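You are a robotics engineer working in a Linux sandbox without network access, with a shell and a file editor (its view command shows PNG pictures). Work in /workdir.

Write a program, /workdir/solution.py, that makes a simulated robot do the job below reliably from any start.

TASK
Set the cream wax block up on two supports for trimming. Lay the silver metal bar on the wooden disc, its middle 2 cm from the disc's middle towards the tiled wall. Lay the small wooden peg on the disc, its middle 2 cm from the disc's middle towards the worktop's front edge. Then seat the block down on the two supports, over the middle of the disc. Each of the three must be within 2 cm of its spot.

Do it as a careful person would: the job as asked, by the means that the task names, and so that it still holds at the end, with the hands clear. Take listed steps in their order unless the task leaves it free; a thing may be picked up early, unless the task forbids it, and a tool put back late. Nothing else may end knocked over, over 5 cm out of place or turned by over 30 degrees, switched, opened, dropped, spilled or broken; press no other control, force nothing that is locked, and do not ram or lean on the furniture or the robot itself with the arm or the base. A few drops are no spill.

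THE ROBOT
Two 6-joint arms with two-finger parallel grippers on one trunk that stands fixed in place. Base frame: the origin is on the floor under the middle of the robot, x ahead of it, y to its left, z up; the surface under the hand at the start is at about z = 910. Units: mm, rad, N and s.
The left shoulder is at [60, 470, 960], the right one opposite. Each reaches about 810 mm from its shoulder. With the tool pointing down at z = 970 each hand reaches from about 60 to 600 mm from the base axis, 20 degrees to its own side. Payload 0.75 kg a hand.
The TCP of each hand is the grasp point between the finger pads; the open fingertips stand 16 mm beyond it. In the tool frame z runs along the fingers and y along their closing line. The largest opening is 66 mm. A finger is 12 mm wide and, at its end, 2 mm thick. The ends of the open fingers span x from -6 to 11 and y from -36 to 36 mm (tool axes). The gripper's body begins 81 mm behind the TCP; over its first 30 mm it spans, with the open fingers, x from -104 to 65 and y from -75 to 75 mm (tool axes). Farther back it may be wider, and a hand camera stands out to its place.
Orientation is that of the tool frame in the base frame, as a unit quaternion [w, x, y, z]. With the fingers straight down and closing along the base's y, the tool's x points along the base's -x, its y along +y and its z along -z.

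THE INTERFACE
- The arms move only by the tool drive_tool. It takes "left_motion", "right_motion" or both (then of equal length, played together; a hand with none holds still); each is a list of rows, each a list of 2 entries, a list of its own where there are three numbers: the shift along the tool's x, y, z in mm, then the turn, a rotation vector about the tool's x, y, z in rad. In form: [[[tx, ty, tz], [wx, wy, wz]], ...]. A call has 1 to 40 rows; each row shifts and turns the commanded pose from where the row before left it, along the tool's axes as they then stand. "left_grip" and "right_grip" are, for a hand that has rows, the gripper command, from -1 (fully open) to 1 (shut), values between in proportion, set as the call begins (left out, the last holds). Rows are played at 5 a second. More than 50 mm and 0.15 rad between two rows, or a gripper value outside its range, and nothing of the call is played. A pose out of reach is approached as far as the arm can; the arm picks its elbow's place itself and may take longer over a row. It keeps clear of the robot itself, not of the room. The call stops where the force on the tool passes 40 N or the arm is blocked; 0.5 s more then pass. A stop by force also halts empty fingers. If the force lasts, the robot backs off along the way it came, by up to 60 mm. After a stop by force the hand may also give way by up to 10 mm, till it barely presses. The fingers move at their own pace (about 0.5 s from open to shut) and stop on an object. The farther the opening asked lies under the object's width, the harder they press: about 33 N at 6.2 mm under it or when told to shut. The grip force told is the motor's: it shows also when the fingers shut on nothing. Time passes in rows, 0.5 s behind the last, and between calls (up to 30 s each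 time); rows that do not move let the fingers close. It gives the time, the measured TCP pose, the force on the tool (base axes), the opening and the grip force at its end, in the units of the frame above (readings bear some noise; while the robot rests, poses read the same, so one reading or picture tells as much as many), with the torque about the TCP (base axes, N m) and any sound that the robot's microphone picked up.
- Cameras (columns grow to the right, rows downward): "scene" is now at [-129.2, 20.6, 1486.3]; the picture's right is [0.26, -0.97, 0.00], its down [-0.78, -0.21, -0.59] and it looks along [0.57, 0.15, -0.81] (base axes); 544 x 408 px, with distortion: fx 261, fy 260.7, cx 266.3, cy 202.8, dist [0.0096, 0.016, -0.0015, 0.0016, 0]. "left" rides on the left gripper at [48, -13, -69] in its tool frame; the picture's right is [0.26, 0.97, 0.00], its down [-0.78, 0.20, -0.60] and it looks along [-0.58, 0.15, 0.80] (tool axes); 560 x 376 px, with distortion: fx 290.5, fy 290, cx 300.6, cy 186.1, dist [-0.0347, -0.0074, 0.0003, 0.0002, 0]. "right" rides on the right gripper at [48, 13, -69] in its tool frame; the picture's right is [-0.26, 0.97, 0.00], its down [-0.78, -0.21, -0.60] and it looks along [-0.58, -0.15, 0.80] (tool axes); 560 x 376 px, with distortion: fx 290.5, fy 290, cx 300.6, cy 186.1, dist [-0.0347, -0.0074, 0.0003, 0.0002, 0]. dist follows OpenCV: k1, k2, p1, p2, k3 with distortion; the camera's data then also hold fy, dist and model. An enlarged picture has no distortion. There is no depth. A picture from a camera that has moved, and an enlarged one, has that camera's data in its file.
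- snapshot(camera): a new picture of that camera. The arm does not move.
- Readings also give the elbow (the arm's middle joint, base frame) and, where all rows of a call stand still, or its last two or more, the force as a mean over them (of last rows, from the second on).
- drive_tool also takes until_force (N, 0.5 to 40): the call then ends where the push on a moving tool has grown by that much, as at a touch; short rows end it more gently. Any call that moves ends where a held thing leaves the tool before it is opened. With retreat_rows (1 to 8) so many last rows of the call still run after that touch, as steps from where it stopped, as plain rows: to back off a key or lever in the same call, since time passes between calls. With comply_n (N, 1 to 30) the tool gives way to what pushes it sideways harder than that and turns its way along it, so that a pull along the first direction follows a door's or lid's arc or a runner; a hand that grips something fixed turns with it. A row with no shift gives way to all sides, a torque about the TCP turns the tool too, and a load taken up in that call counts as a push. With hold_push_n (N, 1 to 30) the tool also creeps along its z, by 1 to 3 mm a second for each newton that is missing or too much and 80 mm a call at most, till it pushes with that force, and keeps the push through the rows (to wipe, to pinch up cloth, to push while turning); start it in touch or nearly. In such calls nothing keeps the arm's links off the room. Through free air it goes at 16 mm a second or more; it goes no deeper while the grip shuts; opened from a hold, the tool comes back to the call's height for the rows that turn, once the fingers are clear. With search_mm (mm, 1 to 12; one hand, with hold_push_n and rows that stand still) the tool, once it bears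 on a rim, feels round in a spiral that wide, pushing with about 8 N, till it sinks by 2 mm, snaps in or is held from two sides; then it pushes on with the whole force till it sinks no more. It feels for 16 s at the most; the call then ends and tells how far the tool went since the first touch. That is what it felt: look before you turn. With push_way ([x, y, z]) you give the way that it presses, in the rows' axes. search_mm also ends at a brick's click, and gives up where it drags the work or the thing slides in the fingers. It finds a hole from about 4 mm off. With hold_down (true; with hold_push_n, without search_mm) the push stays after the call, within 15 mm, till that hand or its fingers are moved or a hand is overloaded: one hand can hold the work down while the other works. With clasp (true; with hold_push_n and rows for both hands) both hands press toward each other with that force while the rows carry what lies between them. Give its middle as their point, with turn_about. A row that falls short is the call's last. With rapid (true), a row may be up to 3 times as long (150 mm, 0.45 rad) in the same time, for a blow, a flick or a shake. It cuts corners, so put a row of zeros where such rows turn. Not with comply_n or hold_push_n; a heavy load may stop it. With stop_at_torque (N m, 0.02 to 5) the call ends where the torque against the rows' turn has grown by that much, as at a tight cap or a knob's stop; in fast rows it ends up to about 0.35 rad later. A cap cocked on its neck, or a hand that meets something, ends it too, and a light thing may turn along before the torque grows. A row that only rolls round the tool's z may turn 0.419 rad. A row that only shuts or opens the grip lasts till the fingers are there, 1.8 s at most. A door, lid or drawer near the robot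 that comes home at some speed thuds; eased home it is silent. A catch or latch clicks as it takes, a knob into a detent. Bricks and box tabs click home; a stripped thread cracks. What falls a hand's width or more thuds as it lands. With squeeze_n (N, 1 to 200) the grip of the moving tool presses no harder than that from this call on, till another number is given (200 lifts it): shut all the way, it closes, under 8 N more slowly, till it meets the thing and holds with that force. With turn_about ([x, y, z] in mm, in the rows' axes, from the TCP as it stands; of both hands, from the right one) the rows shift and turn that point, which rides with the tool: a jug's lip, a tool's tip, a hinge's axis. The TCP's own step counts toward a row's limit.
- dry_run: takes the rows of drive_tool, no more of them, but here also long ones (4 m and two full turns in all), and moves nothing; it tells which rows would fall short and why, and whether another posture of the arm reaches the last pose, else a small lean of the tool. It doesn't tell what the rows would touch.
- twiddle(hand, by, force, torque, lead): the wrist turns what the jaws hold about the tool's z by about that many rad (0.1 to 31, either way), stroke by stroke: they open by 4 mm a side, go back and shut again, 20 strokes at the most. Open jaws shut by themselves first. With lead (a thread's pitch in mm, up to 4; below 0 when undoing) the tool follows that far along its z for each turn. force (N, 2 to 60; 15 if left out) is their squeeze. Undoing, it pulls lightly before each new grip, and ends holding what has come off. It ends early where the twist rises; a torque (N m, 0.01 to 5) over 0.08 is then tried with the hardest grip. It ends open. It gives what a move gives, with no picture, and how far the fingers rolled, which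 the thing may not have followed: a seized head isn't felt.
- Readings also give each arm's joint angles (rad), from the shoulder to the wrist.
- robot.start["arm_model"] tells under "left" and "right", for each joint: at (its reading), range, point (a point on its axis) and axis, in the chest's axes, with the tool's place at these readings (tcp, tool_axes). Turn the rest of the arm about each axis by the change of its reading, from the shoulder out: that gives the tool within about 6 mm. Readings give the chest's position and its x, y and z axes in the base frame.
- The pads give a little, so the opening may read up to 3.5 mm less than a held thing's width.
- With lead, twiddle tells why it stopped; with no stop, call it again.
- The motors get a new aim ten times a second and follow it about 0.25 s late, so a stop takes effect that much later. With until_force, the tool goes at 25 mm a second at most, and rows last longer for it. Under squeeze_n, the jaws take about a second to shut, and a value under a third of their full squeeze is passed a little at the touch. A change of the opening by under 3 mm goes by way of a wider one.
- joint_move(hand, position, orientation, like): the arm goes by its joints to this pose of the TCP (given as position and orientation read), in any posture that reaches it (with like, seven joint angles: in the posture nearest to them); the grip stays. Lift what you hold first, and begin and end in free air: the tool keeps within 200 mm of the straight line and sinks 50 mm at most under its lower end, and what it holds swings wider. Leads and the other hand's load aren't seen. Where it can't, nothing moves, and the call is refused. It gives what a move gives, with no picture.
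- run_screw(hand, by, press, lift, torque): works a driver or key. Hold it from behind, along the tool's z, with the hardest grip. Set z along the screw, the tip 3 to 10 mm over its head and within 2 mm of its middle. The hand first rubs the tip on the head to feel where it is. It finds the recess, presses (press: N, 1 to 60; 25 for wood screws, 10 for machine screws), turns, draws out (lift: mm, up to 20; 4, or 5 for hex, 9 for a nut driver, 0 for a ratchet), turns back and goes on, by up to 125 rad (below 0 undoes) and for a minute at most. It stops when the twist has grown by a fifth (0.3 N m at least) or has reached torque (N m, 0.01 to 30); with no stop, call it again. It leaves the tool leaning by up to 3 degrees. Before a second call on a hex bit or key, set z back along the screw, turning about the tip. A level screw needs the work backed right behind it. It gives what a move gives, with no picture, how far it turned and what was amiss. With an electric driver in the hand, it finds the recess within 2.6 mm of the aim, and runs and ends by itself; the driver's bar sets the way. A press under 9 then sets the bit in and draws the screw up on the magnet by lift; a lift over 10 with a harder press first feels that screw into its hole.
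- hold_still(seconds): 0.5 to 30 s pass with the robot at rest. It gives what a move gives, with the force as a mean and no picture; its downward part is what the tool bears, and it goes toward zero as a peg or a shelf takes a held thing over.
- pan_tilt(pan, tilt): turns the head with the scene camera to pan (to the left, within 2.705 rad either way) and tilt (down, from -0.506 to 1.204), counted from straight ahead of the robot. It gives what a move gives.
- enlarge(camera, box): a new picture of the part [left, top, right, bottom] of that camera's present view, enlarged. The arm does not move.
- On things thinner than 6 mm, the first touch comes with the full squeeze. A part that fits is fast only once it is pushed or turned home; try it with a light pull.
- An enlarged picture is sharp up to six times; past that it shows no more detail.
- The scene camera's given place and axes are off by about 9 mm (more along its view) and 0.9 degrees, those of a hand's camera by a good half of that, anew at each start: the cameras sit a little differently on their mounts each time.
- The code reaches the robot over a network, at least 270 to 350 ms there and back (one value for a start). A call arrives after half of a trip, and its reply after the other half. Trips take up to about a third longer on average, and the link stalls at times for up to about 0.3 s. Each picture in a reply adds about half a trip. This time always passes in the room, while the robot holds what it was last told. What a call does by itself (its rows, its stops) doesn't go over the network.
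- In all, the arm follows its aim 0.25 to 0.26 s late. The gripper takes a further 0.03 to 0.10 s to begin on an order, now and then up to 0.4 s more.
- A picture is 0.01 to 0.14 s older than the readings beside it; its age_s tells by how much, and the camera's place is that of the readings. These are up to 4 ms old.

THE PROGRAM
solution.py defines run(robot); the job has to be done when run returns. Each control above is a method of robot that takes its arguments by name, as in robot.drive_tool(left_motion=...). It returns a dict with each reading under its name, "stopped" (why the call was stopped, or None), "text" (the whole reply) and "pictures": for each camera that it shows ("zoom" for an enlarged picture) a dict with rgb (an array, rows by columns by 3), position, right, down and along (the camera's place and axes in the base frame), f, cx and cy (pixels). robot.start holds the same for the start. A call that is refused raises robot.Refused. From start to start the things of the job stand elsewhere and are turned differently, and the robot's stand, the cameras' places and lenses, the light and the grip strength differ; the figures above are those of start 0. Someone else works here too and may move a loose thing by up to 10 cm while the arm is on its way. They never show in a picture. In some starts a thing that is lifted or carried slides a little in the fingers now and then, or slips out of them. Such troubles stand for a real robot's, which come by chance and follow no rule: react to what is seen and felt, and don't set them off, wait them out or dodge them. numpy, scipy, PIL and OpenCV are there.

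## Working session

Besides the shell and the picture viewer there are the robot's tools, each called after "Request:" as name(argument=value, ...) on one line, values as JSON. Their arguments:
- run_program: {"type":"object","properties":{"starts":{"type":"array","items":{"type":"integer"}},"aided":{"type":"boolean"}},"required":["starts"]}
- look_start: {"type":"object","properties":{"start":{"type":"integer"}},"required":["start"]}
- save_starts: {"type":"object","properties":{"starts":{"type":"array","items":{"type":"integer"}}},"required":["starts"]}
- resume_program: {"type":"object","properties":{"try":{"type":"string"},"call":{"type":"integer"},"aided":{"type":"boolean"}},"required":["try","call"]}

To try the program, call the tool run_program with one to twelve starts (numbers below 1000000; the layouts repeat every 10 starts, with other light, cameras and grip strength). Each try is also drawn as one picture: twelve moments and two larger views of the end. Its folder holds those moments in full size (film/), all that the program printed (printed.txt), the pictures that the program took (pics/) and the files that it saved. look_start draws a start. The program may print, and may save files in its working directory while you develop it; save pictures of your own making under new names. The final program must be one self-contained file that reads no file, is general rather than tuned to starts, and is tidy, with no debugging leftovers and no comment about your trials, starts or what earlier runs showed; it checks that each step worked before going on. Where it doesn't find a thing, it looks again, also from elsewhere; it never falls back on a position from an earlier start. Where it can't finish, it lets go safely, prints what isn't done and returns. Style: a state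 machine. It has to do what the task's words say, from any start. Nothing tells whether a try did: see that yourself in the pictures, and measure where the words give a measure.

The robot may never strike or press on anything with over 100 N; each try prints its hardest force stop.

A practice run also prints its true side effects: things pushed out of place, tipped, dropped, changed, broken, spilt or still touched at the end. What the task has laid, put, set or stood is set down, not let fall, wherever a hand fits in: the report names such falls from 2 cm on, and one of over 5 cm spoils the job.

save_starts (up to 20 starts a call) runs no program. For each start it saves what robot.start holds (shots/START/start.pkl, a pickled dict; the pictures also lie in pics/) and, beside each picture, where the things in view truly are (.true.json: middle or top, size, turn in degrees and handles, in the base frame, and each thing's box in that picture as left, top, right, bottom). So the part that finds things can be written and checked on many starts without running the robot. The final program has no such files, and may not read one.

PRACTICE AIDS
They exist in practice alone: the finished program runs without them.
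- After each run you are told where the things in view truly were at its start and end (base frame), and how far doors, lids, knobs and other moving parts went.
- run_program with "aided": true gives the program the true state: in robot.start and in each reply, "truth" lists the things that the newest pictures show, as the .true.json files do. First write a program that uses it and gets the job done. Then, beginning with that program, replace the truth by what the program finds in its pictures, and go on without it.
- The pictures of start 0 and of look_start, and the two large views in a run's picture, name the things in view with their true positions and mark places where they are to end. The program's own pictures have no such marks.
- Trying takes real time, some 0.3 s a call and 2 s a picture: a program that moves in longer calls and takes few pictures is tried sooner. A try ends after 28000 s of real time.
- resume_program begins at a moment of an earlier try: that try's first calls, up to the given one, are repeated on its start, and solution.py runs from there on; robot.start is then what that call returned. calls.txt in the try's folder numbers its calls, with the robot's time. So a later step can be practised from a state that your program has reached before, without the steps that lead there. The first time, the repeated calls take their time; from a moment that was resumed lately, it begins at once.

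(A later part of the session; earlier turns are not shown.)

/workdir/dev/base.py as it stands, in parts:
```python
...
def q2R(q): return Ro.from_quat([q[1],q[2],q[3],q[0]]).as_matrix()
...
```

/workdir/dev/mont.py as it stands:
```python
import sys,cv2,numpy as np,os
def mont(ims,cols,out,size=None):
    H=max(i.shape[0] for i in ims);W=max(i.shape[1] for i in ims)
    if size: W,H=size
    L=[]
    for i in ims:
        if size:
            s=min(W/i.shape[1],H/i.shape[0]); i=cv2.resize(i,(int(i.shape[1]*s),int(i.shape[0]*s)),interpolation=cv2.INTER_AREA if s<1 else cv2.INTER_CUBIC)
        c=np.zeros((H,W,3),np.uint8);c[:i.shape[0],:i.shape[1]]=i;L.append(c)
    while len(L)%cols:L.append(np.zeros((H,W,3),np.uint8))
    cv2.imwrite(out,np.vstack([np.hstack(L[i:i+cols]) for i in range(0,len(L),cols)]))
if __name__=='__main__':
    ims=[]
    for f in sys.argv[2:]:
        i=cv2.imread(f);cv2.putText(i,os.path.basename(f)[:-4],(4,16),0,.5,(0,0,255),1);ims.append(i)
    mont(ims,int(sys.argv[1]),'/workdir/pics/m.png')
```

Request:
run_program(starts=[1,4,5,13,17,9], aided=true)

```text
start 1: the program ran to its end; ended at 72 s after 53 calls; force stops 0; side effects: none; picture: runs/004_start1/film.png
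truly, at the start (base frame, mm): wick centring bar middle [443.0, -1.0, 916.0], turned 90.0 degrees; large wooden lid middle [646.0, 212.0, 917.0], turned 90.0 degrees; plain wooden peg middle [461.0, 110.0, 915.0], turned 180.0 degrees; soy wax block middle [483.0, 214.0, 924.0], turned 180.0 degrees; used pitcher middle [671.0, 406.0, 966.0], turned 110.0 degrees
truly, at the end (base frame, mm): wick centring bar middle [443.0, -1.0, 916.0], turned 90.0 degrees; large wooden lid middle [646.0, 212.0, 917.0], turned 90.0 degrees; plain wooden peg middle [461.0, 110.0, 915.0], turned 180.0 degrees; soy wax block middle [483.0, 214.0, 924.0], turned 180.0 degrees; microwave time dial middle [441.0, 672.0, 1007.0], turned to -0.0 degrees (shut 0.0, open 330.0); microwave start button middle [450.0, 650.0, 899.0], slid to -0.0 (shut 0.0, open 2.0); microwave stop button middle [450.0, 694.0, 899.0], slid to -0.0 (shut 0.0, open 2.0); used pitcher middle [671.0, 406.0, 966.0], turned 110.0 degrees
truly, parts that move: microwave time dial turns from 0 (shut) to 330 (open) degrees: -0 at the start, -0 to -0 on the way, -0 at the end; microwave start button slides from 0 (shut) to 2 (open) mm: -0 at the start, -0 to -0 on the way, -0 at the end; microwave stop button slides from 0 (shut) to 2 (open) mm: -0 at the start, -0 to -0 on the way, -0 at the end
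5027219454 15
left [ 412.64   36.33 1048.61] D 580 err [-1.24  3.97  2.49] [0.21 0.04 0.51] [-14.1, 18.9, -9.6] 66.0 None
left [443.  -1. 961.] D 588 err [-0.6  3.4 -0.1] [0.4  0.06 0.16] [-15.6, 18.5, -4.1] 66.0 None
left [ 412.64   36.33 1048.61] D 580 err [  3.46  -3.43 -17.21] [ 1.23  0.67 -0.04] [16.5, -21.8, 6.8] 66.0 None
peg -41.916086737094496 0
left [ 438.68  130.04 1050.  ] D 586 err [-0.68 -2.04 -6.8 ] [ 0.31  0.49 -0.18] [-9.6, 8.7, -9.1] 66.0 None
left [461. 110. 960.] D 575 err [-0.9 -0.4  5.9] [-0.38 -0.35 -0.03] [2.8, -3.4, 6.8] 66.0 None
left [ 438.68  130.04 1050.  ] D 586 err [  1.32  -2.94 -17.4 ] [ 1.3   1.47 -0.18] [0.0, 0.1, -8.2] 66.0 None
block -31.182365798913533 0
left [ 457.33  229.53 1059.  ] D 552 err [  1.87  -3.83 -11.  ] [ 0.76  1.45 -0.14] [20.0, -11.7, 7.6] 66.0 None
left [483. 214. 969.] D 537 err [ 0.9 -0.6  5.3] [-0.28 -0.16 -0.03] [1.8, -1.7, 5.1] 66.0 None
left [ 457.33  229.53 1059.  ] D 552 err [  2.27  -2.23 -16.  ] [ 1.    1.86 -0.14] [-0.8, -0.8, -8.8] 66.0 None
lid -23.762599657211204 24
left [ 592.49  235.56 1045.95] D 568 err [-2.49  2.64 -0.95] [ 0.33  0.94 -0.16] [-20.5, 8.0, -7.3] 66.0 None
left [646. 212. 962.] D 589 err [-2.8  4.3 -0.6] [ 0.17  0.86 -0.07] [-24.4, 9.8, -5.4] 66.0 None
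left [ 592.49  235.56 1045.95] D 568 err [  3.71  -0.06 -18.75] [ 0.47  1.62 -0.16] [23.0, -10.9, 5.3] 66.0 None
left [ 270.  470. 1120.] D 417 err [ 4.6 -2.4 -2.3] [-0.57  0.23 -0.11] [9.2, -0.8, 5.7] 66.0 None
left [ 270.  470. 1120.] D 417 err [ 2.6 -1.1 -2.7] [-0.57  0.34  0.11] [9.8, -0.3, 6.8] 33.1 None
left [ 270.  470. 1120.] D 417 err [ 2.4 -1.1 -2.8] [-0.57  0.46  0.11] [6.6, 0.2, 3.6] 0.0 None
left [ 270.  470. 1120.] D 417 err [ 2.2 -1.1 -2.9] [-0.57  0.46  0.11] [6.4, 0.1, 3.7] 65.8 None
bar 50.763854362700194 15
right [ 412.56  -38.27 1048.61] D 579 err [ 0.04 -2.83  4.89] [ 0.57  0.05 -0.58] [-14.4, -18.0, -9.2] 66.0 None
right [443.  -1. 961.] D 587 err [ 0.4 -1.8  5.8] [ 0.2   0.49 -0.31] [-16.6, -20.0, -4.4] 66.0 None
right [ 412.56  -38.27 1048.61] D 579 err [  3.84   2.87 -14.71] [-0.6   1.13 -0.36] [15.1, 19.4, 4.2] 66.0 None
right [ 270. -470. 1120.] D 417 err [ 0.9 -0.2 -4.6] [1.38 0.11 0.23] [9.7, 0.2, 5.3] 66.0 None
right [ 270. -470. 1120.] D 417 err [ 0.6 -1.8 -4.9] [1.38 0.23 0.11] [9.2, 1.4, 4.6] 33.1 None
right [ 270. -470. 1120.] D 417 err [ 0.4 -1.8 -5.1] [1.38 0.23 0.11] [9.7, 0.2, 5.1] 0.0 None
right [ 270. -470. 1120.] D 417 err [-0.3 -1.7 -5. ] [1.38 0.23 0.11] [6.7, 0.1, 0.9] 65.8 None

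start 4: the program ran to its end; ended at 69 s after 53 calls; force stops 0; side effects: none; picture: runs/004_start4/film.png
truly, at the start (base frame, mm): wick centring bar middle [489.0, -83.0, 918.0], turned 90.0 degrees; large wooden lid middle [593.0, 144.0, 917.0], turned 90.0 degrees; plain wooden peg middle [284.0, 17.0, 915.0], turned 180.0 degrees; soy wax block middle [354.0, 221.0, 924.0], turned -180.0 degrees; used pitcher middle [509.0, 375.0, 966.0], turned 110.0 degrees; mug middle [478.0, -980.0, 957.0], turned 120.0 degrees
truly, at the end (base frame, mm): wick centring bar middle [489.0, -83.0, 918.0], turned 90.0 degrees; large wooden lid middle [593.0, 144.0, 917.0], turned 90.0 degrees; plain wooden peg middle [284.0, 17.0, 915.0], turned 180.0 degrees; soy wax block middle [354.0, 221.0, 924.0], turned -180.0 degrees; used pitcher middle [509.0, 375.0, 966.0], turned 110.0 degrees; microwave time dial middle [441.0, 772.0, 1007.0], turned to -0.0 degrees (shut 0.0, open 330.0); microwave start button middle [450.0, 750.0, 899.0], slid to -0.0 (shut 0.0, open 2.0); microwave stop button middle [450.0, 794.0, 899.0], slid to -0.0 (shut 0.0, open 2.0)
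truly, parts that move: microwave start button slides from 0 (shut) to 2 (open) mm: -0 at the start, -0 to -0 on the way, -0 at the end; microwave stop button slides from 0 (shut) to 2 (open) mm: -0 at the start, -0 to -0 on the way, -0 at the end; microwave time dial turns from 0 (shut) to 330 (open) degrees: -0 at the start, -0 to -0 on the way, -0 at the end; tap spout turns from 0 (shut) to 60 (open) degrees: 0 at the start, 0 to 0 on the way, 0 at the end

left [ 270.7    43.89 1050.  ] D 557 err [-2.    3.81  0.9 ] [ 0.27 -0.44  0.76] [-9.3, 20.6, -11.0] 66.1 None
left [284.  17. 960.] D 543 err [-0.8  1.   4.7] [-0.27 -0.64  0.6 ] [1.5, -2.7, 6.2] 66.1 None
left [ 270.7    43.89 1050.  ] D 557 err [ -0.3   -0.99 -20.  ] [ 2.33  0.71 -0.07] [-0.2, 0.6, -9.0] 66.1 None
block -40.2625566519899 0
left [ 331.11  240.39 1059.  ] D 464 err [ 1.79 -2.99 -6.1 ] [ 0.85  0.66 -0.09] [13.2, -11.6, 6.7] 66.1 None
left [354. 221. 969.] D 438 err [ 0.5 -0.5  7.2] [-0.38 -0.71 -0.12] [1.1, -2.4, 6.4] 66.1 None
left [ 331.11  240.39 1059.  ] D 464 err [  1.29  -0.49 -11.1 ] [ 1.27  1.12 -0.12] [1.7, 0.2, -9.3] 66.1 None
lid -31.45130149373248 21
left [ 546.01  172.74 1047.35] D 568 err [-3.81 -0.14 -0.05] [ 0.19  0.48 -0.06] [-22.1, 12.3, -9.6] 66.1 None
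left [593. 144. 962.] D 584 err [-3.9 -0.4 -0.2] [0.2  0.59 0.05] [-25.7, 16.2, -6.8] 66.1 None
left [ 546.01  172.74 1047.35] D 568 err [  2.99  -3.94 -18.35] [0.66 1.32 0.  ] [24.0, -15.0, 6.4] 66.1 None
left [ 270.  470. 1120.] D 417 err [ 3.3 -2.3 -2.3] [-0.69 -0.11 -0.34] [11.3, -1.5, 7.4] 66.1 None
left [ 270.  470. 1120.] D 417 err [ 2.2 -1.  -2.7] [-0.69  0.11  0.  ] [11.4, -0.4, 6.6] 32.9 None
left [ 270.  470. 1120.] D 417 err [ 1.8 -1.  -2.9] [-0.69  0.23  0.  ] [11.0, 0.1, 7.0] 0.0 None
left [ 270.  470. 1120.] D 417 err [ 1.5 -0.8 -3.1] [-0.69  0.23  0.  ] [8.8, 0.9, 4.2] 65.5 None
bar 42.05355261998767 9
right [ 458.59 -110.43 1052.14] D 583 err [-0.69 -3.17 -6.14] [-1.11 -0.26 -0.54] [-19.0, -17.0, -9.2] 66.1 None
right [489. -83. 963.] D 582 err [-2.5 -4.  -5.5] [-1.4   0.12 -0.21] [-20.5, -18.2, -5.9] 66.1 None
right [ 458.59 -110.43 1052.14] D 583 err [  2.61   0.53 -27.84] [-2.7   1.58 -0.25] [0.4, -0.3, -8.0] 66.1 None
peg 65.29951187037427 0
right [ 271.46  -10.26 1050.  ] D 583 err [-0.36 -1.44 -7.3 ] [-1.25 -0.8  -0.05] [-10.6, -25.0, -11.3] 66.1 None
right [284.  17. 960.] D 572 err [-0.2 -0.7 -3.7] [-1.1  -0.84  0.3 ] [1.2, 4.4, 6.4] 66.1 None
right [ 271.46  -10.26 1050.  ] D 583 err [  1.34   1.66 -29.4 ] [-3.49  0.35 -0.05] [-0.5, 0.2, -7.5] 66.1 None
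right [ 270. -470. 1120.] D 417 err [ 2.7  2.1 -3.3] [-0.57  0.46  0.23] [5.5, 0.3, -2.8] 66.1 None
right [ 270. -470. 1120.] D 417 err [ 2.4  0.2 -2.7] [-0.46  0.34  0.  ] [5.5, -1.0, -1.2] 32.9 None
right [ 270. -470. 1120.] D 417 err [ 1.5  0.4 -2.5] [-0.46  0.46  0.  ] [1.4, 0.0, -5.3] 0.0 None
right [ 270. -470. 1120.] D 417 err [ 1.3  0.4 -2.1] [-0.46  0.46  0.  ] [3.7, 0.7, -1.4] 65.5 None

start 5: the program ran to its end; ended at 81 s after 63 calls; force stops 0; side effects: none; picture: runs/004_start5/film.png
truly, at the start (base frame, mm): wick centring bar middle [495.0, -185.0, 918.0], turned 90.0 degrees; large wooden lid middle [438.0, 33.0, 917.0], turned 90.0 degrees; plain wooden peg middle [352.0, -131.0, 915.0], turned 180.0 degrees; soy wax block middle [323.0, 57.0, 924.0], turned 180.0 degrees; used pitcher middle [509.0, 298.0, 966.0], turned 110.0 degrees
truly, at the end (base frame, mm): wick centring bar middle [495.0, -185.0, 918.0], turned 90.0 degrees; large wooden lid middle [438.0, 33.0, 917.0], turned 90.0 degrees; plain wooden peg middle [352.0, -131.0, 915.0], turned 180.0 degrees; soy wax block middle [323.0, 57.0, 924.0], turned 180.0 degrees; microwave time dial middle [441.0, 672.0, 1007.0], turned to -0.0 degrees (shut 0.0, open 330.0); microwave start button middle [450.0, 650.0, 899.0], slid to -0.0 (shut 0.0, open 2.0); used pitcher middle [509.0, 298.0, 966.0], turned 110.0 degrees; microwave stop button middle [450.0, 694.0, 899.0], slid to -0.0 (shut 0.0, open 2.0)
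truly, parts that move: microwave time dial turns from 0 (shut) to 330 (open) degrees: -0 at the start, -0 to -0 on the way, -0 at the end; microwave start button slides from 0 (shut) to 2 (open) mm: -0 at the start, -0 to -0 on the way, -0 at the end; microwave stop button slides from 0 (shut) to 2 (open) mm: -0 at the start, -0 to -0 on the way, -0 at the end; tap spout turns from 0 (shut) to 60 (open) degrees: 0 at the start, 0 to 0 on the way, 0 at the end

left [ 411.21   63.97 1051.14] D 582 err [-1.11  0.53  1.66] [ 0.13  0.1  -0.08] [-16.5, 17.9, -9.2] 66.0 None
left [438.  33. 962.] D 582 err [-0.5  1.2  2.7] [0.07 0.27 0.06] [-14.7, 17.4, -3.6] 66.0 None
left [ 411.21   63.97 1051.14] D 582 err [  2.09  -2.47 -20.54] [1.47 1.39 0.01] [1.0, -0.8, -7.4] 66.0 None
left [ 270.  470. 1120.] D 417 err [ 3.6 -1.2 -2.4] [-1.26  0.   -0.46] [10.6, -0.7, 7.0] 66.0 None
left [ 270.  470. 1120.] D 417 err [ 2.2  1.  -2. ] [-0.92  0.   -0.23] [6.8, -0.3, 4.4] 33.0 None
left [ 270.  470. 1120.] D 417 err [ 2.   1.  -2.3] [-0.92  0.11 -0.23] [8.3, 0.1, 7.5] 0.0 None
left [ 270.  470. 1120.] D 417 err [ 1.8  1.  -2.4] [-0.92  0.11 -0.23] [6.3, 0.5, 3.7] 65.6 None
bar 33.231711067979354 0
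right [ 469.91 -201.44 1053.  ] D 571 err [-1.31 -3.26  2.1 ] [ 0.33  0.1  -0.49] [-20.9, -13.7, -12.0] 66.0 None
right [ 495. -185.  963.] D 558 err [0.  0.4 5.5] [ 0.64 -0.53 -0.13] [4.0, 2.9, 6.9] 66.0 None
right [ 469.91 -201.44 1053.  ] D 571 err [  1.59   1.14 -20.2 ] [-0.92  1.88 -0.1 ] [-1.7, -1.2, -9.9] 66.0 None
peg 49.25980676766954 0
right [ 332.42 -153.73 1050.  ] D 508 err [ 2.38  1.03 -9.  ] [-0.85  0.75  0.03] [14.2, 15.2, 5.3] 66.0 None
right [ 352. -131.  960.] D 490 err [ 0.5 -0.4  7.8] [ 0.49 -0.53  0.03] [1.6, 2.1, 6.6] 66.0 None
right [ 332.42 -153.73 1050.  ] D 508 err [  1.38   0.43 -13.5 ] [-1.4   1.12  0.03] [0.4, -0.7, -9.3] 66.0 None
block 63.47845358260463 12
right [ 303.11   17.13 1057.47] D 582 err [-0.61 -3.03  1.33] [-0.07 -0.03 -0.45] [-11.8, -24.5, -11.5] 66.0 None
right [323.  57. 969.] D 584 err [-0.9 -2.  -0.7] [-0.71  0.1  -0.21] [-13.2, -27.0, -6.6] 66.0 None
right [ 303.11   17.13 1057.47] D 582 err [  2.29   3.37 -22.37] [-2.34  0.98 -0.17] [-0.6, -1.5, -9.3] 66.0 None
lid 53.075465581607325 21
right [ 404.91  -11.04 1047.35] D 572 err [ -0.61   1.94 -14.75] [-1.73  0.96  0.11] [18.7, 24.3, 8.9] 66.0 None
right [438.  33. 962.] D 589 err [-2.1 -1.9  1.7] [-0.61  0.08 -0.  ] [-18.7, -24.9, -6.1] 66.0 None
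right [ 404.91  -11.04 1047.35] D 572 err [  3.59   4.34 -17.45] [-1.46  0.72 -0.  ] [18.2, 23.7, 6.7] 66.0 None
right [ 270. -470. 1120.] D 417 err [ 1.5  0.2 -3.6] [1.03 0.46 0.23] [7.8, 1.2, 2.3] 66.0 None
right [ 270. -470. 1120.] D 417 err [ 0.8 -0.4 -3.5] [0.8  0.57 0.11] [3.7, 0.3, -2.7] 33.0 None
right [ 270. -470. 1120.] D 417 err [ 0.8 -0.4 -3.3] [0.8  0.57 0.11] [8.2, 0.2, 4.7] 0.0 None
right [ 270. -470. 1120.] D 417 err [ 0.6 -0.4 -3.3] [0.8  0.57 0.11] [4.6, 0.0, -2.0] 65.6 None

start 13: the program ran to its end; ended at 72 s after 58 calls; force stops 0; side effects: none; picture: runs/004_start13/film.png
truly, at the start (base frame, mm): wick centring bar middle [335.0, -64.0, 916.0], turned 90.0 degrees; large wooden lid middle [466.0, 148.0, 917.0], turned 90.0 degrees; plain wooden peg middle [492.0, -21.0, 915.0], turned 180.0 degrees; soy wax block middle [318.0, 317.0, 924.0], turned 180.0 degrees; used pitcher middle [542.0, 406.0, 966.0], turned 110.0 degrees; microwave time dial middle [441.0, 672.0, 1007.0], turned to -0.0 degrees (shut 0.0, open 330.0); microwave start button middle [450.0, 650.0, 899.0], slid to -0.0 (shut 0.0, open 2.0)
truly, at the end (base frame, mm): wick centring bar middle [335.0, -64.0, 916.0], turned 90.0 degrees; large wooden lid middle [466.0, 148.0, 917.0], turned 90.0 degrees; plain wooden peg middle [492.0, -21.0, 915.0], turned 180.0 degrees; soy wax block middle [318.0, 317.0, 924.0], turned 180.0 degrees; microwave time dial middle [441.0, 672.0, 1007.0], turned to -0.0 degrees (shut 0.0, open 330.0); used pitcher middle [542.0, 406.0, 966.0], turned 110.0 degrees; microwave start button middle [450.0, 650.0, 899.0], slid to -0.0 (shut 0.0, open 2.0); microwave stop button middle [450.0, 694.0, 899.0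], slid to -0.0 (shut 0.0, open 2.0)
truly, parts that move: microwave time dial turns from 0 (shut) to 330 (open) degrees: -0 at the start, -0 to -0 on the way, -0 at the end; microwave start button slides from 0 (shut) to 2 (open) mm: -0 at the start, -0 to -0 on the way, -0 at the end; microwave stop button slides from 0 (shut) to 2 (open) mm: -0 at the start, -0 to -0 on the way, -0 at the end
e
peg -48.65748434230202 30
left [ 449.06   27.8  1040.62] D 551 err [ -0.36  -1.3  -16.62] [ 2.06  1.33 -0.31] [16.5, -19.0, 7.2] 65.9 None
left [492. -21. 960.] D 580 err [-1.4  1.4 -0.5] [ 0.55  0.09 -0.15] [-21.9, 22.9, -6.4] 65.9 None
left [ 449.06   27.8  1040.62] D 551 err [  3.64  -5.   -17.82] [ 1.27  0.8  -0.18] [16.8, -20.4, 4.9] 65.9 None
block -30.66892664971493 0
left [ 292.2  332.3 1059. ] D 403 err [ 3.4 -3.8 -2.5] [-0.19  0.17 -0.18] [11.5, -7.6, 6.4] 65.9 None
left [318. 317. 969.] D 365 err [ 1.  -1.2  6.9] [-0.65 -0.65 -0.18] [1.3, -1.5, 7.4] 65.9 None
left [ 292.2  332.3 1059. ] D 403 err [-0.8 -0.6 -8.6] [ 0.41  1.07 -0.18] [0.1, 0.0, -9.3] 65.9 None
lid -38.41805534482199 0
left [ 442.5   166.64 1052.  ] D 569 err [-1.5   2.86 -0.5 ] [0.08 0.22 0.35] [-18.7, 15.7, -12.1] 65.9 None
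left [466. 148. 962.] D 556 err [0.7 0.5 5.7] [-0.33 -0.25  0.14] [4.3, -2.9, 6.9] 65.9 None
left [ 442.5   166.64 1052.  ] D 569 err [  2.4   -0.84 -20.5 ] [ 1.4   1.94 -0.01] [-1.3, 1.4, -9.0] 65.9 None
left [ 270.  470. 1120.] D 417 err [ 3.3 -1.6 -1.9] [-0.46  0.23 -0.46] [11.3, -0.4, 7.9] 65.9 None
left [ 270.  470. 1120.] D 417 err [ 2.2 -0.5 -2.2] [-0.57  0.34 -0.34] [10.8, -0.4, 7.3] 33.0 None
left [ 270.  470. 1120.] D 417 err [ 1.7 -0.5 -2.3] [-0.57  0.34 -0.34] [11.6, 0.3, 7.2] 0.0 None
left [ 270.  470. 1120.] D 417 err [ 1.1 -0.3 -2.6] [-0.57  0.46 -0.34] [7.0, 0.4, 0.6] 65.9 None
bar 55.88864756985162 0
right [ 318.18  -88.84 1051.  ] D 545 err [-1.28 -5.06  3.2 ] [ 0.2   0.11 -0.45] [-11.4, -16.0, -9.4] 65.9 None
right [335. -64. 961.] D 530 err [ 0.3 -1.6 10.4] [ 0.83 -0.34 -0.09] [2.9, 3.8, 7.7] 65.9 None
right [ 318.18  -88.84 1051.  ] D 545 err [  0.12  -0.56 -14.7 ] [-1.1   1.1   0.06] [-0.1, -3.1, -8.8] 65.9 None
peg 46.105456739009945 21
right [ 453.81  -60.7  1045.35] D 566 err [-2.11 -0.1   1.75] [-0.09  0.52  0.41] [-17.5, -16.6, -9.4] 65.9 None
right [492. -21. 960.] D 582 err [-3.5 -1.9  2.1] [-0.06  0.55  0.16] [-20.2, -20.2, -5.5] 65.9 None
right [ 453.81  -60.7  1045.35] D 566 err [  1.99   2.5  -13.95] [-0.56  1.1   0.23] [18.1, 19.2, 7.4] 65.9 None
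right [ 270. -470. 1120.] D 417 err [ 3.4  0.5 -1.7] [1.38 0.46 0.23] [9.7, 0.8, 5.4] 65.9 None
right [ 270. -470. 1120.] D 417 err [ 2.6 -1.7 -1.6] [1.15 0.46 0.  ] [9.0, 0.3, 5.7] 33.0 None
right [ 270. -470. 1120.] D 417 err [ 2.3 -1.7 -1.8] [1.15 0.46 0.  ] [8.6, 0.5, 5.8] 0.0 None
right [ 270. -470. 1120.] D 417 err [ 2.1 -1.7 -1.9] [1.15 0.46 0.  ] [8.9, -0.3, 5.1] 65.9 None

start 17: the program ran to its end; ended at 65 s after 53 calls; force stops 0; side effects: none; picture: runs/004_start17/film.png
truly, at the start (base frame, mm): wick centring bar middle [314.0, -221.0, 916.0], turned 90.0 degrees; large wooden lid middle [572.0, -151.0, 917.0], turned 90.0 degrees; plain wooden peg middle [466.0, -182.0, 915.0], turned 180.0 degrees; soy wax block middle [317.0, -27.0, 924.0], turned -180.0 degrees; microwave time dial middle [441.0, 472.0, 1007.0], turned to -0.0 degrees (shut 0.0, open 330.0); microwave start button middle [450.0, 450.0, 899.0], slid to -0.0 (shut 0.0, open 2.0); microwave stop button middle [450.0, 494.0, 899.0], slid to -0.0 (shut 0.0, open 2.0); microwave door middle [466.0, 716.0, 1001.0], turned to 0.0 degrees (shut 0.0, open 100.0); used pitcher middle [509.0, 239.0, 966.0], turned 110.0 degrees; microwave turntable middle [646.0, 708.0, 898.0], turned to 0.0 degrees (shut 0.0, open 90.0); sponge middle [750.0, -300.0, 926.0]; tap spout middle [750.0, -700.0, 1182.0], turned to 0.0 degrees (shut 0.0, open 60.0)
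truly, at the end (base frame, mm): wick centring bar middle [346.0, -175.0, 916.0], turned 90.0 degrees; large wooden lid middle [572.0, -151.0, 917.0], turned 90.0 degrees; plain wooden peg middle [466.0, -182.0, 915.0], turned 180.0 degrees; soy wax block middle [317.0, -27.0, 924.0], turned -180.0 degrees; microwave time dial middle [441.0, 472.0, 1007.0], turned to -0.0 degrees (shut 0.0, open 330.0); microwave start button middle [450.0, 450.0, 899.0], slid to -0.0 (shut 0.0, open 2.0); microwave stop button middle [450.0, 494.0, 899.0], slid to -0.0 (shut 0.0, open 2.0); microwave door middle [466.0, 716.0, 1001.0], turned to 0.0 degrees (shut 0.0, open 100.0); used pitcher middle [509.0, 239.0, 966.0], turned 110.0 degrees
truly, parts that move: microwave time dial turns from 0 (shut) to 330 (open) degrees: -0 at the start, -0 to -0 on the way, -0 at the end; microwave start button slides from 0 (shut) to 2 (open) mm: -0 at the start, -0 to -0 on the way, -0 at the end; microwave stop button slides from 0 (shut) to 2 (open) mm: -0 at the start, -0 to -0 on the way, -0 at the end; microwave door turns from 0 (shut) to 100 (open) degrees: 0 at the start, 0 to 0 on the way, 0 at the end; microwave turntable turns from 0 (shut) to 90 (open) degrees: 0 at the start, 0 to 0 on the way, 0 at the end; tap spout turns from 0 (shut) to 60 (open) degrees: 0 at the start, 0 to 0 on the way, 0 at the end
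885 3
left [ 301.54    2.9  1058.9 ] D 596 err [ 1.66  1.1  -4.1 ] [ 0.98 -0.27  0.51] [-13.6, 24.5, -12.1] 65.9 None
left [317. -27. 969.] D 587 err [ 0.9  1.  -0.4] [ 0.65 -0.61  0.1 ] [3.3, -7.2, 6.8] 65.9 None
left [ 301.54    2.9  1058.9 ] D 596 err [  2.56  -3.5  -25.5 ] [2.91 0.69 0.16] [-0.4, 1.8, -7.8] 65.9 None
left [ 270.  470. 1120.] D 417 err [ 2.3 -2.6 -2. ] [ 0.11  0.46 -0.34] [5.2, -0.2, -2.1] 65.9 None
left [ 270.  470. 1120.] D 417 err [ 2.1 -0.5 -2.1] [0.11 0.57 0.  ] [7.0, -0.6, 0.5] 33.1 None
left [ 270.  470. 1120.] D 417 err [ 2.  -0.5 -1.9] [0.11 0.46 0.  ] [6.2, 0.2, 0.1] 0.0 None
left [ 270.  470. 1120.] D 417 err [ 1.9 -0.5 -1.7] [0.11 0.46 0.  ] [6.4, -0.7, 0.5] 65.9 None
bar 44.43047820597093 0
right [ 292.58 -242.   1051.  ] D 437 err [-2.68 -5.3   0.9 ] [-0.66  0.1  -0.49] [-8.4, -8.2, -6.2] 65.9 None
right [ 314. -221.  961.] D 408 err [ 1.1 -0.4  7. ] [ 0.   -0.62 -0.13] [1.9, 2.4, 7.2] 65.9 None
right [ 292.58 -242.   1051.  ] D 437 err [ 1.32  0.3  -9.4 ] [-1.47  0.88 -0.13] [-0.1, -0.9, -9.6] 65.9 None
peg 35.3503498949626 0
right [ 441.53 -199.36 1050.  ] D 550 err [-0.93 -0.24  1.1 ] [-0.51  0.08  0.4 ] [-18.5, -12.2, -10.6] 65.9 None
right [ 466. -182.  960.] D 536 err [2.4 0.6 6.8] [-0.22 -0.43  0.29] [5.1, 3.2, 5.7] 65.9 None
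right [ 441.53 -199.36 1050.  ] D 550 err [  2.87   0.86 -18.1 ] [-1.54  1.43  0.07] [-3.1, -0.9, -9.1] 65.9 None
block 59.88046043284519 0
right [ 301.95  -52.95 1059.  ] D 567 err [ 1.15 -2.65 -2.5 ] [-0.54 -0.44 -0.39] [-12.2, -21.0, -11.8] 65.9 None
right [317. -27. 969.] D 553 err [2.3 0.1 3.9] [-0.01 -0.67 -0.13] [2.1, 5.4, 6.2] 65.9 None
right [ 301.95  -52.95 1059.  ] D 567 err [  2.35   2.15 -20.3 ] [-2.35  0.63 -0.13] [-1.5, -2.8, -9.5] 65.9 None
lid 31.924840959940212 15
right [ 531.16 -176.44 1049.61] D 577 err [-3.66 -0.36  0.69] [-0.9   0.15  0.18] [-21.5, -13.9, -9.8] 65.9 None
right [ 572. -151.  962.] D 585 err [-1.2 -2.1 -1.8] [-0.88  0.17  0.04] [-25.5, -17.7, -5.5] 65.9 None
right [ 531.16 -176.44 1049.61] D 577 err [  4.24   2.34 -17.91] [-1.41  1.22 -0.09] [13.9, 8.1, 0.6] 65.9 None
right [ 270. -470. 1120.] D 417 err [ 3.9  2.2 -0.1] [ 0.   -0.46  0.23] [10.7, 1.5, 7.4] 65.9 None
right [ 270. -470. 1120.] D 417 err [ 1.5  0.8 -0.3] [ 0.    0.   -0.11] [6.6, 0.8, 2.9] 33.1 None
right [ 270. -470. 1120.] D 417 err [ 1.3  0.8 -0.4] [ 0.    0.   -0.11] [6.3, 0.0, 2.1] 0.0 None
right [ 270. -470. 1120.] D 417 err [ 1.1  0.8 -0.4] [ 0.    0.   -0.11] [6.8, -0.2, 2.9] 65.9 None

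start 9: the program ran to its end; ended at 70 s after 53 calls; force stops 0; side effects: none; picture: runs/004_start9/film.png
truly, at the start (base frame, mm): wick centring bar middle [558.0, -105.0, 916.0], turned 90.0 degrees; large wooden lid middle [482.0, 48.0, 917.0], turned 90.0 degrees; plain wooden peg middle [434.0, -135.0, 915.0], turned 180.0 degrees; soy wax block middle [515.0, 203.0, 924.0], turned 180.0 degrees; used pitcher middle [606.0, 356.0, 966.0], turned 110.0 degrees
truly, at the end (base frame, mm): wick centring bar middle [558.0, -105.0, 916.0], turned 90.0 degrees; large wooden lid middle [480.0, 46.0, 917.0], turned 91.0 degrees; plain wooden peg middle [434.0, -135.0, 915.0], turned 180.0 degrees; soy wax block middle [579.0, 159.0, 924.0], turned 174.0 degrees; microwave time dial middle [441.0, 622.0, 1007.0], turned to -0.0 degrees (shut 0.0, open 330.0); microwave start button middle [450.0, 600.0, 899.0], slid to -0.0 (shut 0.0, open 2.0); microwave stop button middle [450.0, 644.0, 899.0], slid to -0.0 (shut 0.0, open 2.0); used pitcher middle [606.0, 356.0, 966.0], turned 110.0 degrees
truly, parts that move: microwave start button slides from 0 (shut) to 2 (open) mm: -0 at the start, -0 to -0 on the way, -0 at the end; microwave stop button slides from 0 (shut) to 2 (open) mm: -0 at the start, -0 to -0 on the way, -0 at the end; microwave time dial turns from 0 (shut) to 330 (open) degrees: -0 at the start, -0 to -0 on the way, -0 at the end
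04972758013884 0
left [ 489.13  218.18 1059.  ] D 580 err [-0.23  1.92  0.5 ] [-0.52  0.26  0.61] [-24.2, 14.7, -13.4] 66.0 None
left [515. 203. 969.] D 567 err [0.3 0.9 7.1] [-0.78 -0.26  0.28] [5.6, -2.3, 7.6] 66.0 None
left [ 489.13  218.18 1059.  ] D 580 err [  2.27  -1.18 -20.3 ] [0.63 2.32 0.03] [-2.8, 0.7, -9.3] 66.0 None
lid -45.0 12
left [ 450.5    79.5  1050.47] D 585 err [-0.3   4.4   0.83] [0.11 0.66 0.29] [-20.4, 20.5, -11.5] 66.0 None
left [482.  48. 962.] D 589 err [0.5 2.9 2. ] [0.11 0.66 0.29] [-22.3, 23.3, -7.2] 66.0 None
left [ 450.5    79.5  1050.47] D 585 err [  4.5   -2.   -18.17] [0.95 1.43 0.12] [17.2, -16.2, 3.8] 66.0 None
left [ 270.  470. 1120.] D 417 err [ 3.7  0.  -1.7] [-1.26  0.11 -0.11] [11.3, -1.0, 8.3] 66.0 None
left [ 270.  470. 1120.] D 417 err [ 1.7  1.5 -1.8] [-1.15  0.57  0.11] [6.4, -0.9, 2.7] 33.0 None
left [ 270.  470. 1120.] D 417 err [ 1.5  1.5 -1.9] [-1.15  0.57  0.11] [6.9, 0.3, 3.4] 0.0 None
left [ 270.  470. 1120.] D 417 err [ 1.4  1.5 -1.8] [-1.15  0.57  0.11] [-2.8, -0.9, -3.2] 66.0 None
bar 36.23887149150401 18
right [ 516.36 -135.52 1047.57] D 575 err [-0.66 -1.48 -4.97] [-1.14  0.09 -0.42] [-19.9, -15.2, -9.5] 66.0 None
right [ 558. -105.  961.] D 588 err [-2.  -2.1 -5.5] [-1.53  0.32 -0.01] [-21.0, -14.3, -3.7] 66.0 None
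right [ 516.36 -135.52 1047.57] D 575 err [  4.54   2.62 -25.57] [-2.12  1.34  0.08] [23.2, 17.2, 6.3] 66.0 None
peg 41.85150105868548 0
right [ 411.65 -155.02 1050.  ] D 554 err [  5.15   2.92 -20.6 ] [-2.14  0.78 -0.02] [19.0, 16.0, 5.2] 66.0 None
right [ 434. -135.  960.] D 540 err [ 0.6 -0.9  0.5] [-0.84 -0.69  0.09] [1.7, 1.8, 5.0] 66.0 None
right [ 411.65 -155.02 1050.  ] D 554 err [  2.55   0.82 -24.5 ] [-2.7   1.3  -0.02] [2.0, 0.9, -7.8] 66.0 None
lid 50.83126646267757 33
right [ 438.97   -4.82 1040.71] D 550 err [-0.47 -1.38 -2.91] [-0.94 -0.35 -0.25] [2.1, 1.1, 5.4] 66.0 None
right [482.  48. 962.] D 584 err [-2.1 -2.5 -9.8] [-1.31 -0.16 -0.17] [-17.4, -22.7, -5.1] 66.0 None
right [ 438.97   -4.82 1040.71] D 550 err [  2.63   3.12 -29.71] [-2.41  0.8  -0.25] [15.8, 19.6, 2.2] 66.0 None
right [ 270. -470. 1120.] D 417 err [ 2.4  3.7 -3.6] [-0.57  0.46  0.11] [6.0, 1.3, -1.6] 66.0 None
right [ 270. -470. 1120.] D 417 err [ 1.9  2.8 -3.5] [-0.57  0.46  0.11] [4.3, 1.0, -3.7] 33.0 None
right [ 270. -470. 1120.] D 417 err [ 1.8  2.5 -3.2] [-0.57  0.46  0.11] [6.4, 1.4, 1.8] 0.0 None
right [ 270. -470. 1120.] D 417 err [ 2.   2.2 -2.6] [-0.57  0.46  0.11] [6.5, 1.5, 1.1] 65.8 None
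```

```bash
cd /workdir; cat > dev/t2.py <<'E'
import pickle,numpy as np,cv2,sys
sys.path.insert(0,'dev')
from mont import mont
out=[]
for s in (1,4,5,13,17,9):
    log=pickle.load(open(f'runs/004_start{s}/log.pkl','rb'))
    for n,k,r in log:
        if k.get('tag') in('bar','peg','block','lid'):
            out.append(r['pictures']['zoom']['rgb'][204-100:204+100,272-170:272+170,::-1])
mont(out,4,'pics/m.png')
E
python3 dev/t2.py
```

```text
(no output)
```

View /workdir/pics/m.png

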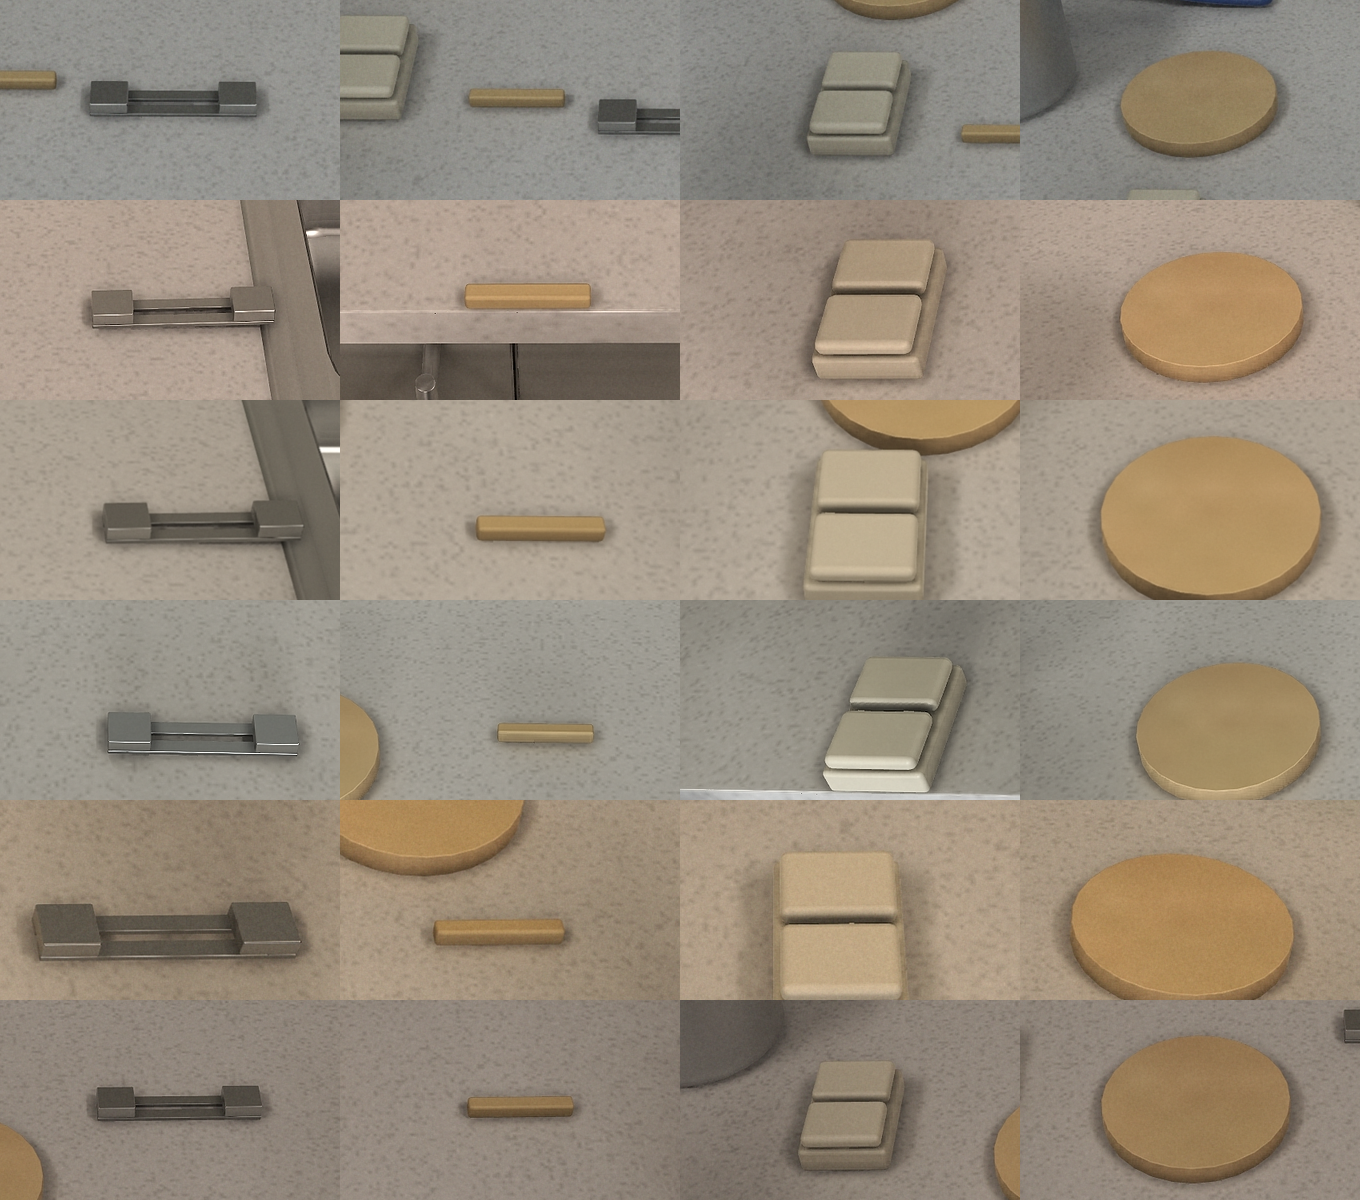

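```bash
cd /workdir; cat > dev/t3.py <<'E'
import pickle,numpy as np,cv2,sys
sys.path.insert(0,'dev')
from mont import mont
from base import q2R
def proj(p,X):
    R=np.array([p['right'],p['down'],p['along']]);c=(X-p['position'])@R.T
    x=c[...,0]/c[...,2];y=c[...,1]/c[...,2]
    k1,k2,p1,p2,k3=p.get('dist',np.zeros(5));r=x*x+y*y;g=1+k1*r+k2*r*r
    return np.stack([(x*g+2*p1*x*y+p2*(r+2*x*x))*p['f']+p['cx'],(y*g+p1*(r+2*y*y)+2*p2*x*y)*p.get('fy',p['f'])+p['cy']],-1)
out=[]
for s in (1,4,5):
  for h in('left','right'):
    r=pickle.load(open(f'shots/{s}/start.pkl','rb'));p=r['pictures'][h]
    R=q2R(r[h+'_orientation']);t=np.array(r[h+'_position'])
    print(h,(p['position']-t)@R,np.array([p['right'],p['down'],p['along']])@R if s==1 else '',p['f'],p['cx'],p['dist'])
    im=(255*(p['rgb'][:,:,::-1]/255.)**.55).astype('u1').copy()
    for x in(-6,11):
        for y in(-33,33):
            u=proj(p,t+R@[x,y,16]);cv2.circle(im,tuple(np.round(u).astype(int).tolist()),2,(0,0,255),-1)
    out.append(im[:260])
log=pickle.load(open(f'runs/004_start1/log.pkl','rb'))
for n,k,r in log:
    if k.get('tag')=='grip' and len(out)<9:
        p=list(r['pictures'].values())[0];out.append((255*(p['rgb'][:260,:,::-1]/255.)**.55).astype('u1'))
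mont(out,3,'pics/m.png')
E
python3 dev/t3.py
```

```text
left [ 46.66 -11.84 -69.73] [[ 0.26  0.97  0.  ]
 [-0.77  0.2  -0.6 ]
 [-0.58  0.15  0.8 ]] 290.5 300.6 [-0.03 -0.01  0.    0.    0.  ]
right [ 48.49  11.57 -69.15] [[-0.26  0.97 -0.  ]
 [-0.77 -0.21 -0.6 ]
 [-0.58 -0.15  0.8 ]] 290.5 300.6 [-0.03 -0.01  0.    0.    0.  ]
left [ 46.39 -12.77 -69.7 ]  290.5 300.6 [-0.03 -0.01  0.    0.    0.  ]
right [ 49.4   11.76 -69.06]  290.5 300.6 [-0.03 -0.01  0.    0.    0.  ]
left [ 47.42 -13.36 -69.68]  290.5 300.6 [-0.03 -0.01  0.    0.    0.  ]
right [ 48.93  13.84 -69.02]  290.5 300.6 [-0.03 -0.01  0.    0.    0.  ]
```

View /workdir/pics/m.png

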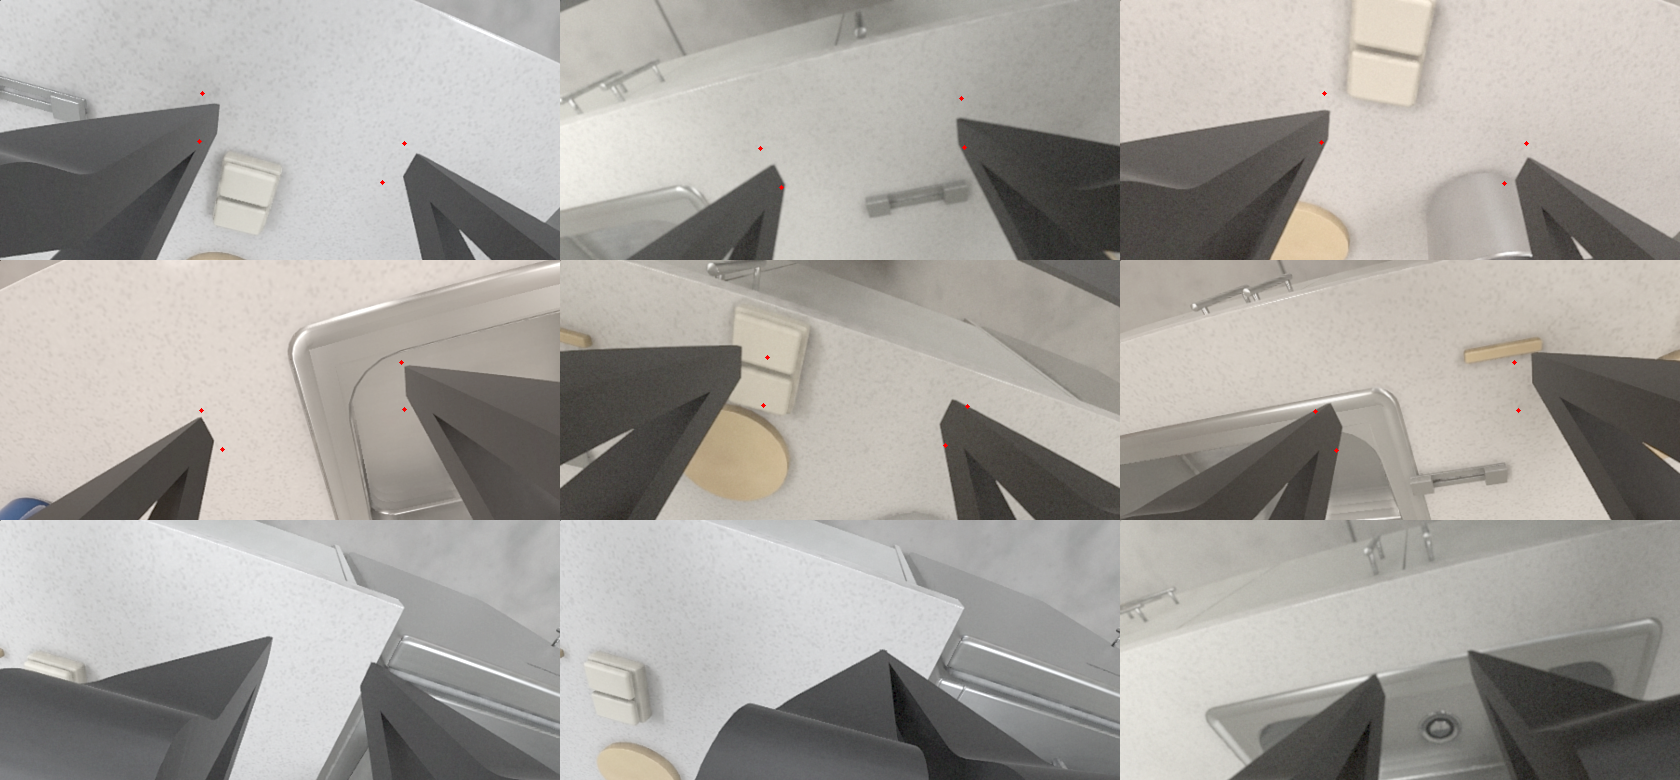

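```bash
cd /workdir; cat > dev/t4.py <<'E'
import pickle,numpy as np,cv2,sys
sys.path.insert(0,'dev')
from base import q2R
from scipy.optimize import least_squares
from scipy.spatial.transform import Rotation as Ro
rows=[]
for s in range(20):
  for h in('left','right'):
    r=pickle.load(open(f'shots/{s}/start.pkl','rb'));p=r['pictures'][h]
    R=q2R(r[h+'_orientation']);t=np.array(r[h+'_position'])
    c=(p['position']-t)@R;Rc=np.array([p['right'],p['down'],p['along']])@R
    K=np.array([[p['f'],0,p['cx']],[0,p['fy'],p['cy']],[0,0,1]])
    g=cv2.cvtColor(p['rgb'],cv2.COLOR_RGB2GRAY)
    G=cv2.resize(g,None,fx=4,fy=4,interpolation=cv2.INTER_CUBIC)
    m=(G<75).astype('u1')
    cs,_=cv2.findContours(m,cv2.RETR_EXTERNAL,cv2.CHAIN_APPROX_NONE)
    res=[]
    for sg in(-1,1):
        X=Rc@(np.array([6,33*sg,16])-c);u=(K@X/X[2])[:2]
        best=None
        for cn in cs:
            if len(cn)<1500:continue
            a=(cv2.approxPolyDP(cn,7,True)[:,0]+.5)/4-.5
            for i in range(len(a)):
                q=a[[(i+k*-sg*-1)%len(a) for k in(-1,0,1,2)]]
                L=np.linalg.norm(np.diff(q,axis=0),axis=1)
                if np.linalg.norm(q[1]-u)<55 and 20<L[1]<40 and L[0]>60 and L[2]>60 and q[2,1]>q[1,1]: best=q
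        res.append(best)
    if any(x is None for x in res): continue
    out=[]
    for sg,q in zip((-1,1),res):
        q=q.copy();q[0]=q[1]+(q[0]-q[1])*60/np.linalg.norm(q[0]-q[1]);q[3]=q[2]+(q[3]-q[2])*60/np.linalg.norm(q[3]-q[2])
        n=cv2.undistortPoints(q[:,None].astype(float),K,p['dist'])[:,0]
        d=np.c_[n,np.ones(4)]@Rc
        out.append(c+d*((33*sg-c[1])/d[:,1])[:,None])
        out[-1]=d
    rows.append((s,h,c,np.array(out)))
print(len(rows))
# tip corners assuming z=16
for h in('left','right'):
    P=np.array([c+d[:,1:3]*((16-c[2])/d[:,1:3,2:]) for s,hh,c,d in rows if hh==h])
    print(h,P.mean(0).round(1).tolist(),P.std(0)[0,0].round(1))
Q=[]
for s,h,c,d in rows:
    T=np.array([[[6,-33,16],[-6,-33,16]],[[6,33,16],[-6,33,16]]],float)
    def f(x):
        e=Ro.from_rotvec(x[3:]).apply(d[:,1:3].reshape(4,3));v=T.reshape(4,3)-c-x[:3]
        return np.r_[(np.cross(e/np.linalg.norm(e,axis=1)[:,None],v)).ravel()/.3,x[3:]/.006]
    o=least_squares(f,np.zeros(6));x=o.x
    e=Ro.from_rotvec(x[3:]).apply(d.reshape(8,3)).reshape(2,4,3);cc=c+x[:3]
    low=[cc+e[i,3]*(33*sg-cc[1])/e[i,3,1] for i,sg in enumerate((-1,1))]
    Q.append((cc,e))
    if s<5:print(s,h,x[:3].round(1),np.degrees(x[3:]).round(1),round(o.cost,1),np.round(low,1).tolist())
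for k,j,x0 in((0,1,6),(3,2,-6)):
    N=[]
    for cc,e in Q:
        for i,sg in enumerate((-1,1)):
            n=np.cross(e[i,k],e[i,j]);n/=np.linalg.norm(n);N.append(n*[1,sg,1])
    u,sv,v=np.linalg.svd(np.array(N));print(k,v[2]/-v[2,2],sv)
E
python3 dev/t4.py
```

```text
16
left [[[9.2, -33.0, 16.0], [-0.8, -32.8, 16.0]], [[8.8, 34.1, 16.0], [-1.0, 34.1, 16.0]]] [4.7 3.5 0. ]
right [[[9.7, -32.9, 16.0], [-0.2, -33.1, 16.0]], [[10.3, 33.2, 16.0], [0.1, 33.0, 16.0]]] [3.9 4.  0. ]
0 left [-14.5   4.    4.6] [ 0.2 -0.2 -0.4] 26.3 [[-8.2, -33.0, -7.2], [-10.3, 33.0, -6.6]]
1 left [-3.3 -5.4  0.7] [ 0.1 -0.2 -0. ] 18.3 [[-6.1, -33.0, -11.6], [-10.3, 33.0, -7.8]]
3 right [ 2.9 -6.4 -3.7] [-0.  -0.2 -0. ] 19.7 [[-8.8, -33.0, -10.6], [-8.2, 33.0, -9.5]]
4 left [-1.2 -2.1  1.7] [-0.  -0.2  0.3] 23.4 [[-7.6, -33.0, -9.1], [-9.3, 33.0, -8.1]]
4 right [-4.9 -0.3  2.8] [-0.3 -0.2  0.4] 17.2 [[-9.8, -33.0, -7.8], [-7.8, 33.0, -7.7]]
0 [ 0.2   0.49 -1.  ] [5.64 0.4  0.05]
3 [-0.35  0.09 -1.  ] [5.6  0.8  0.04]
```

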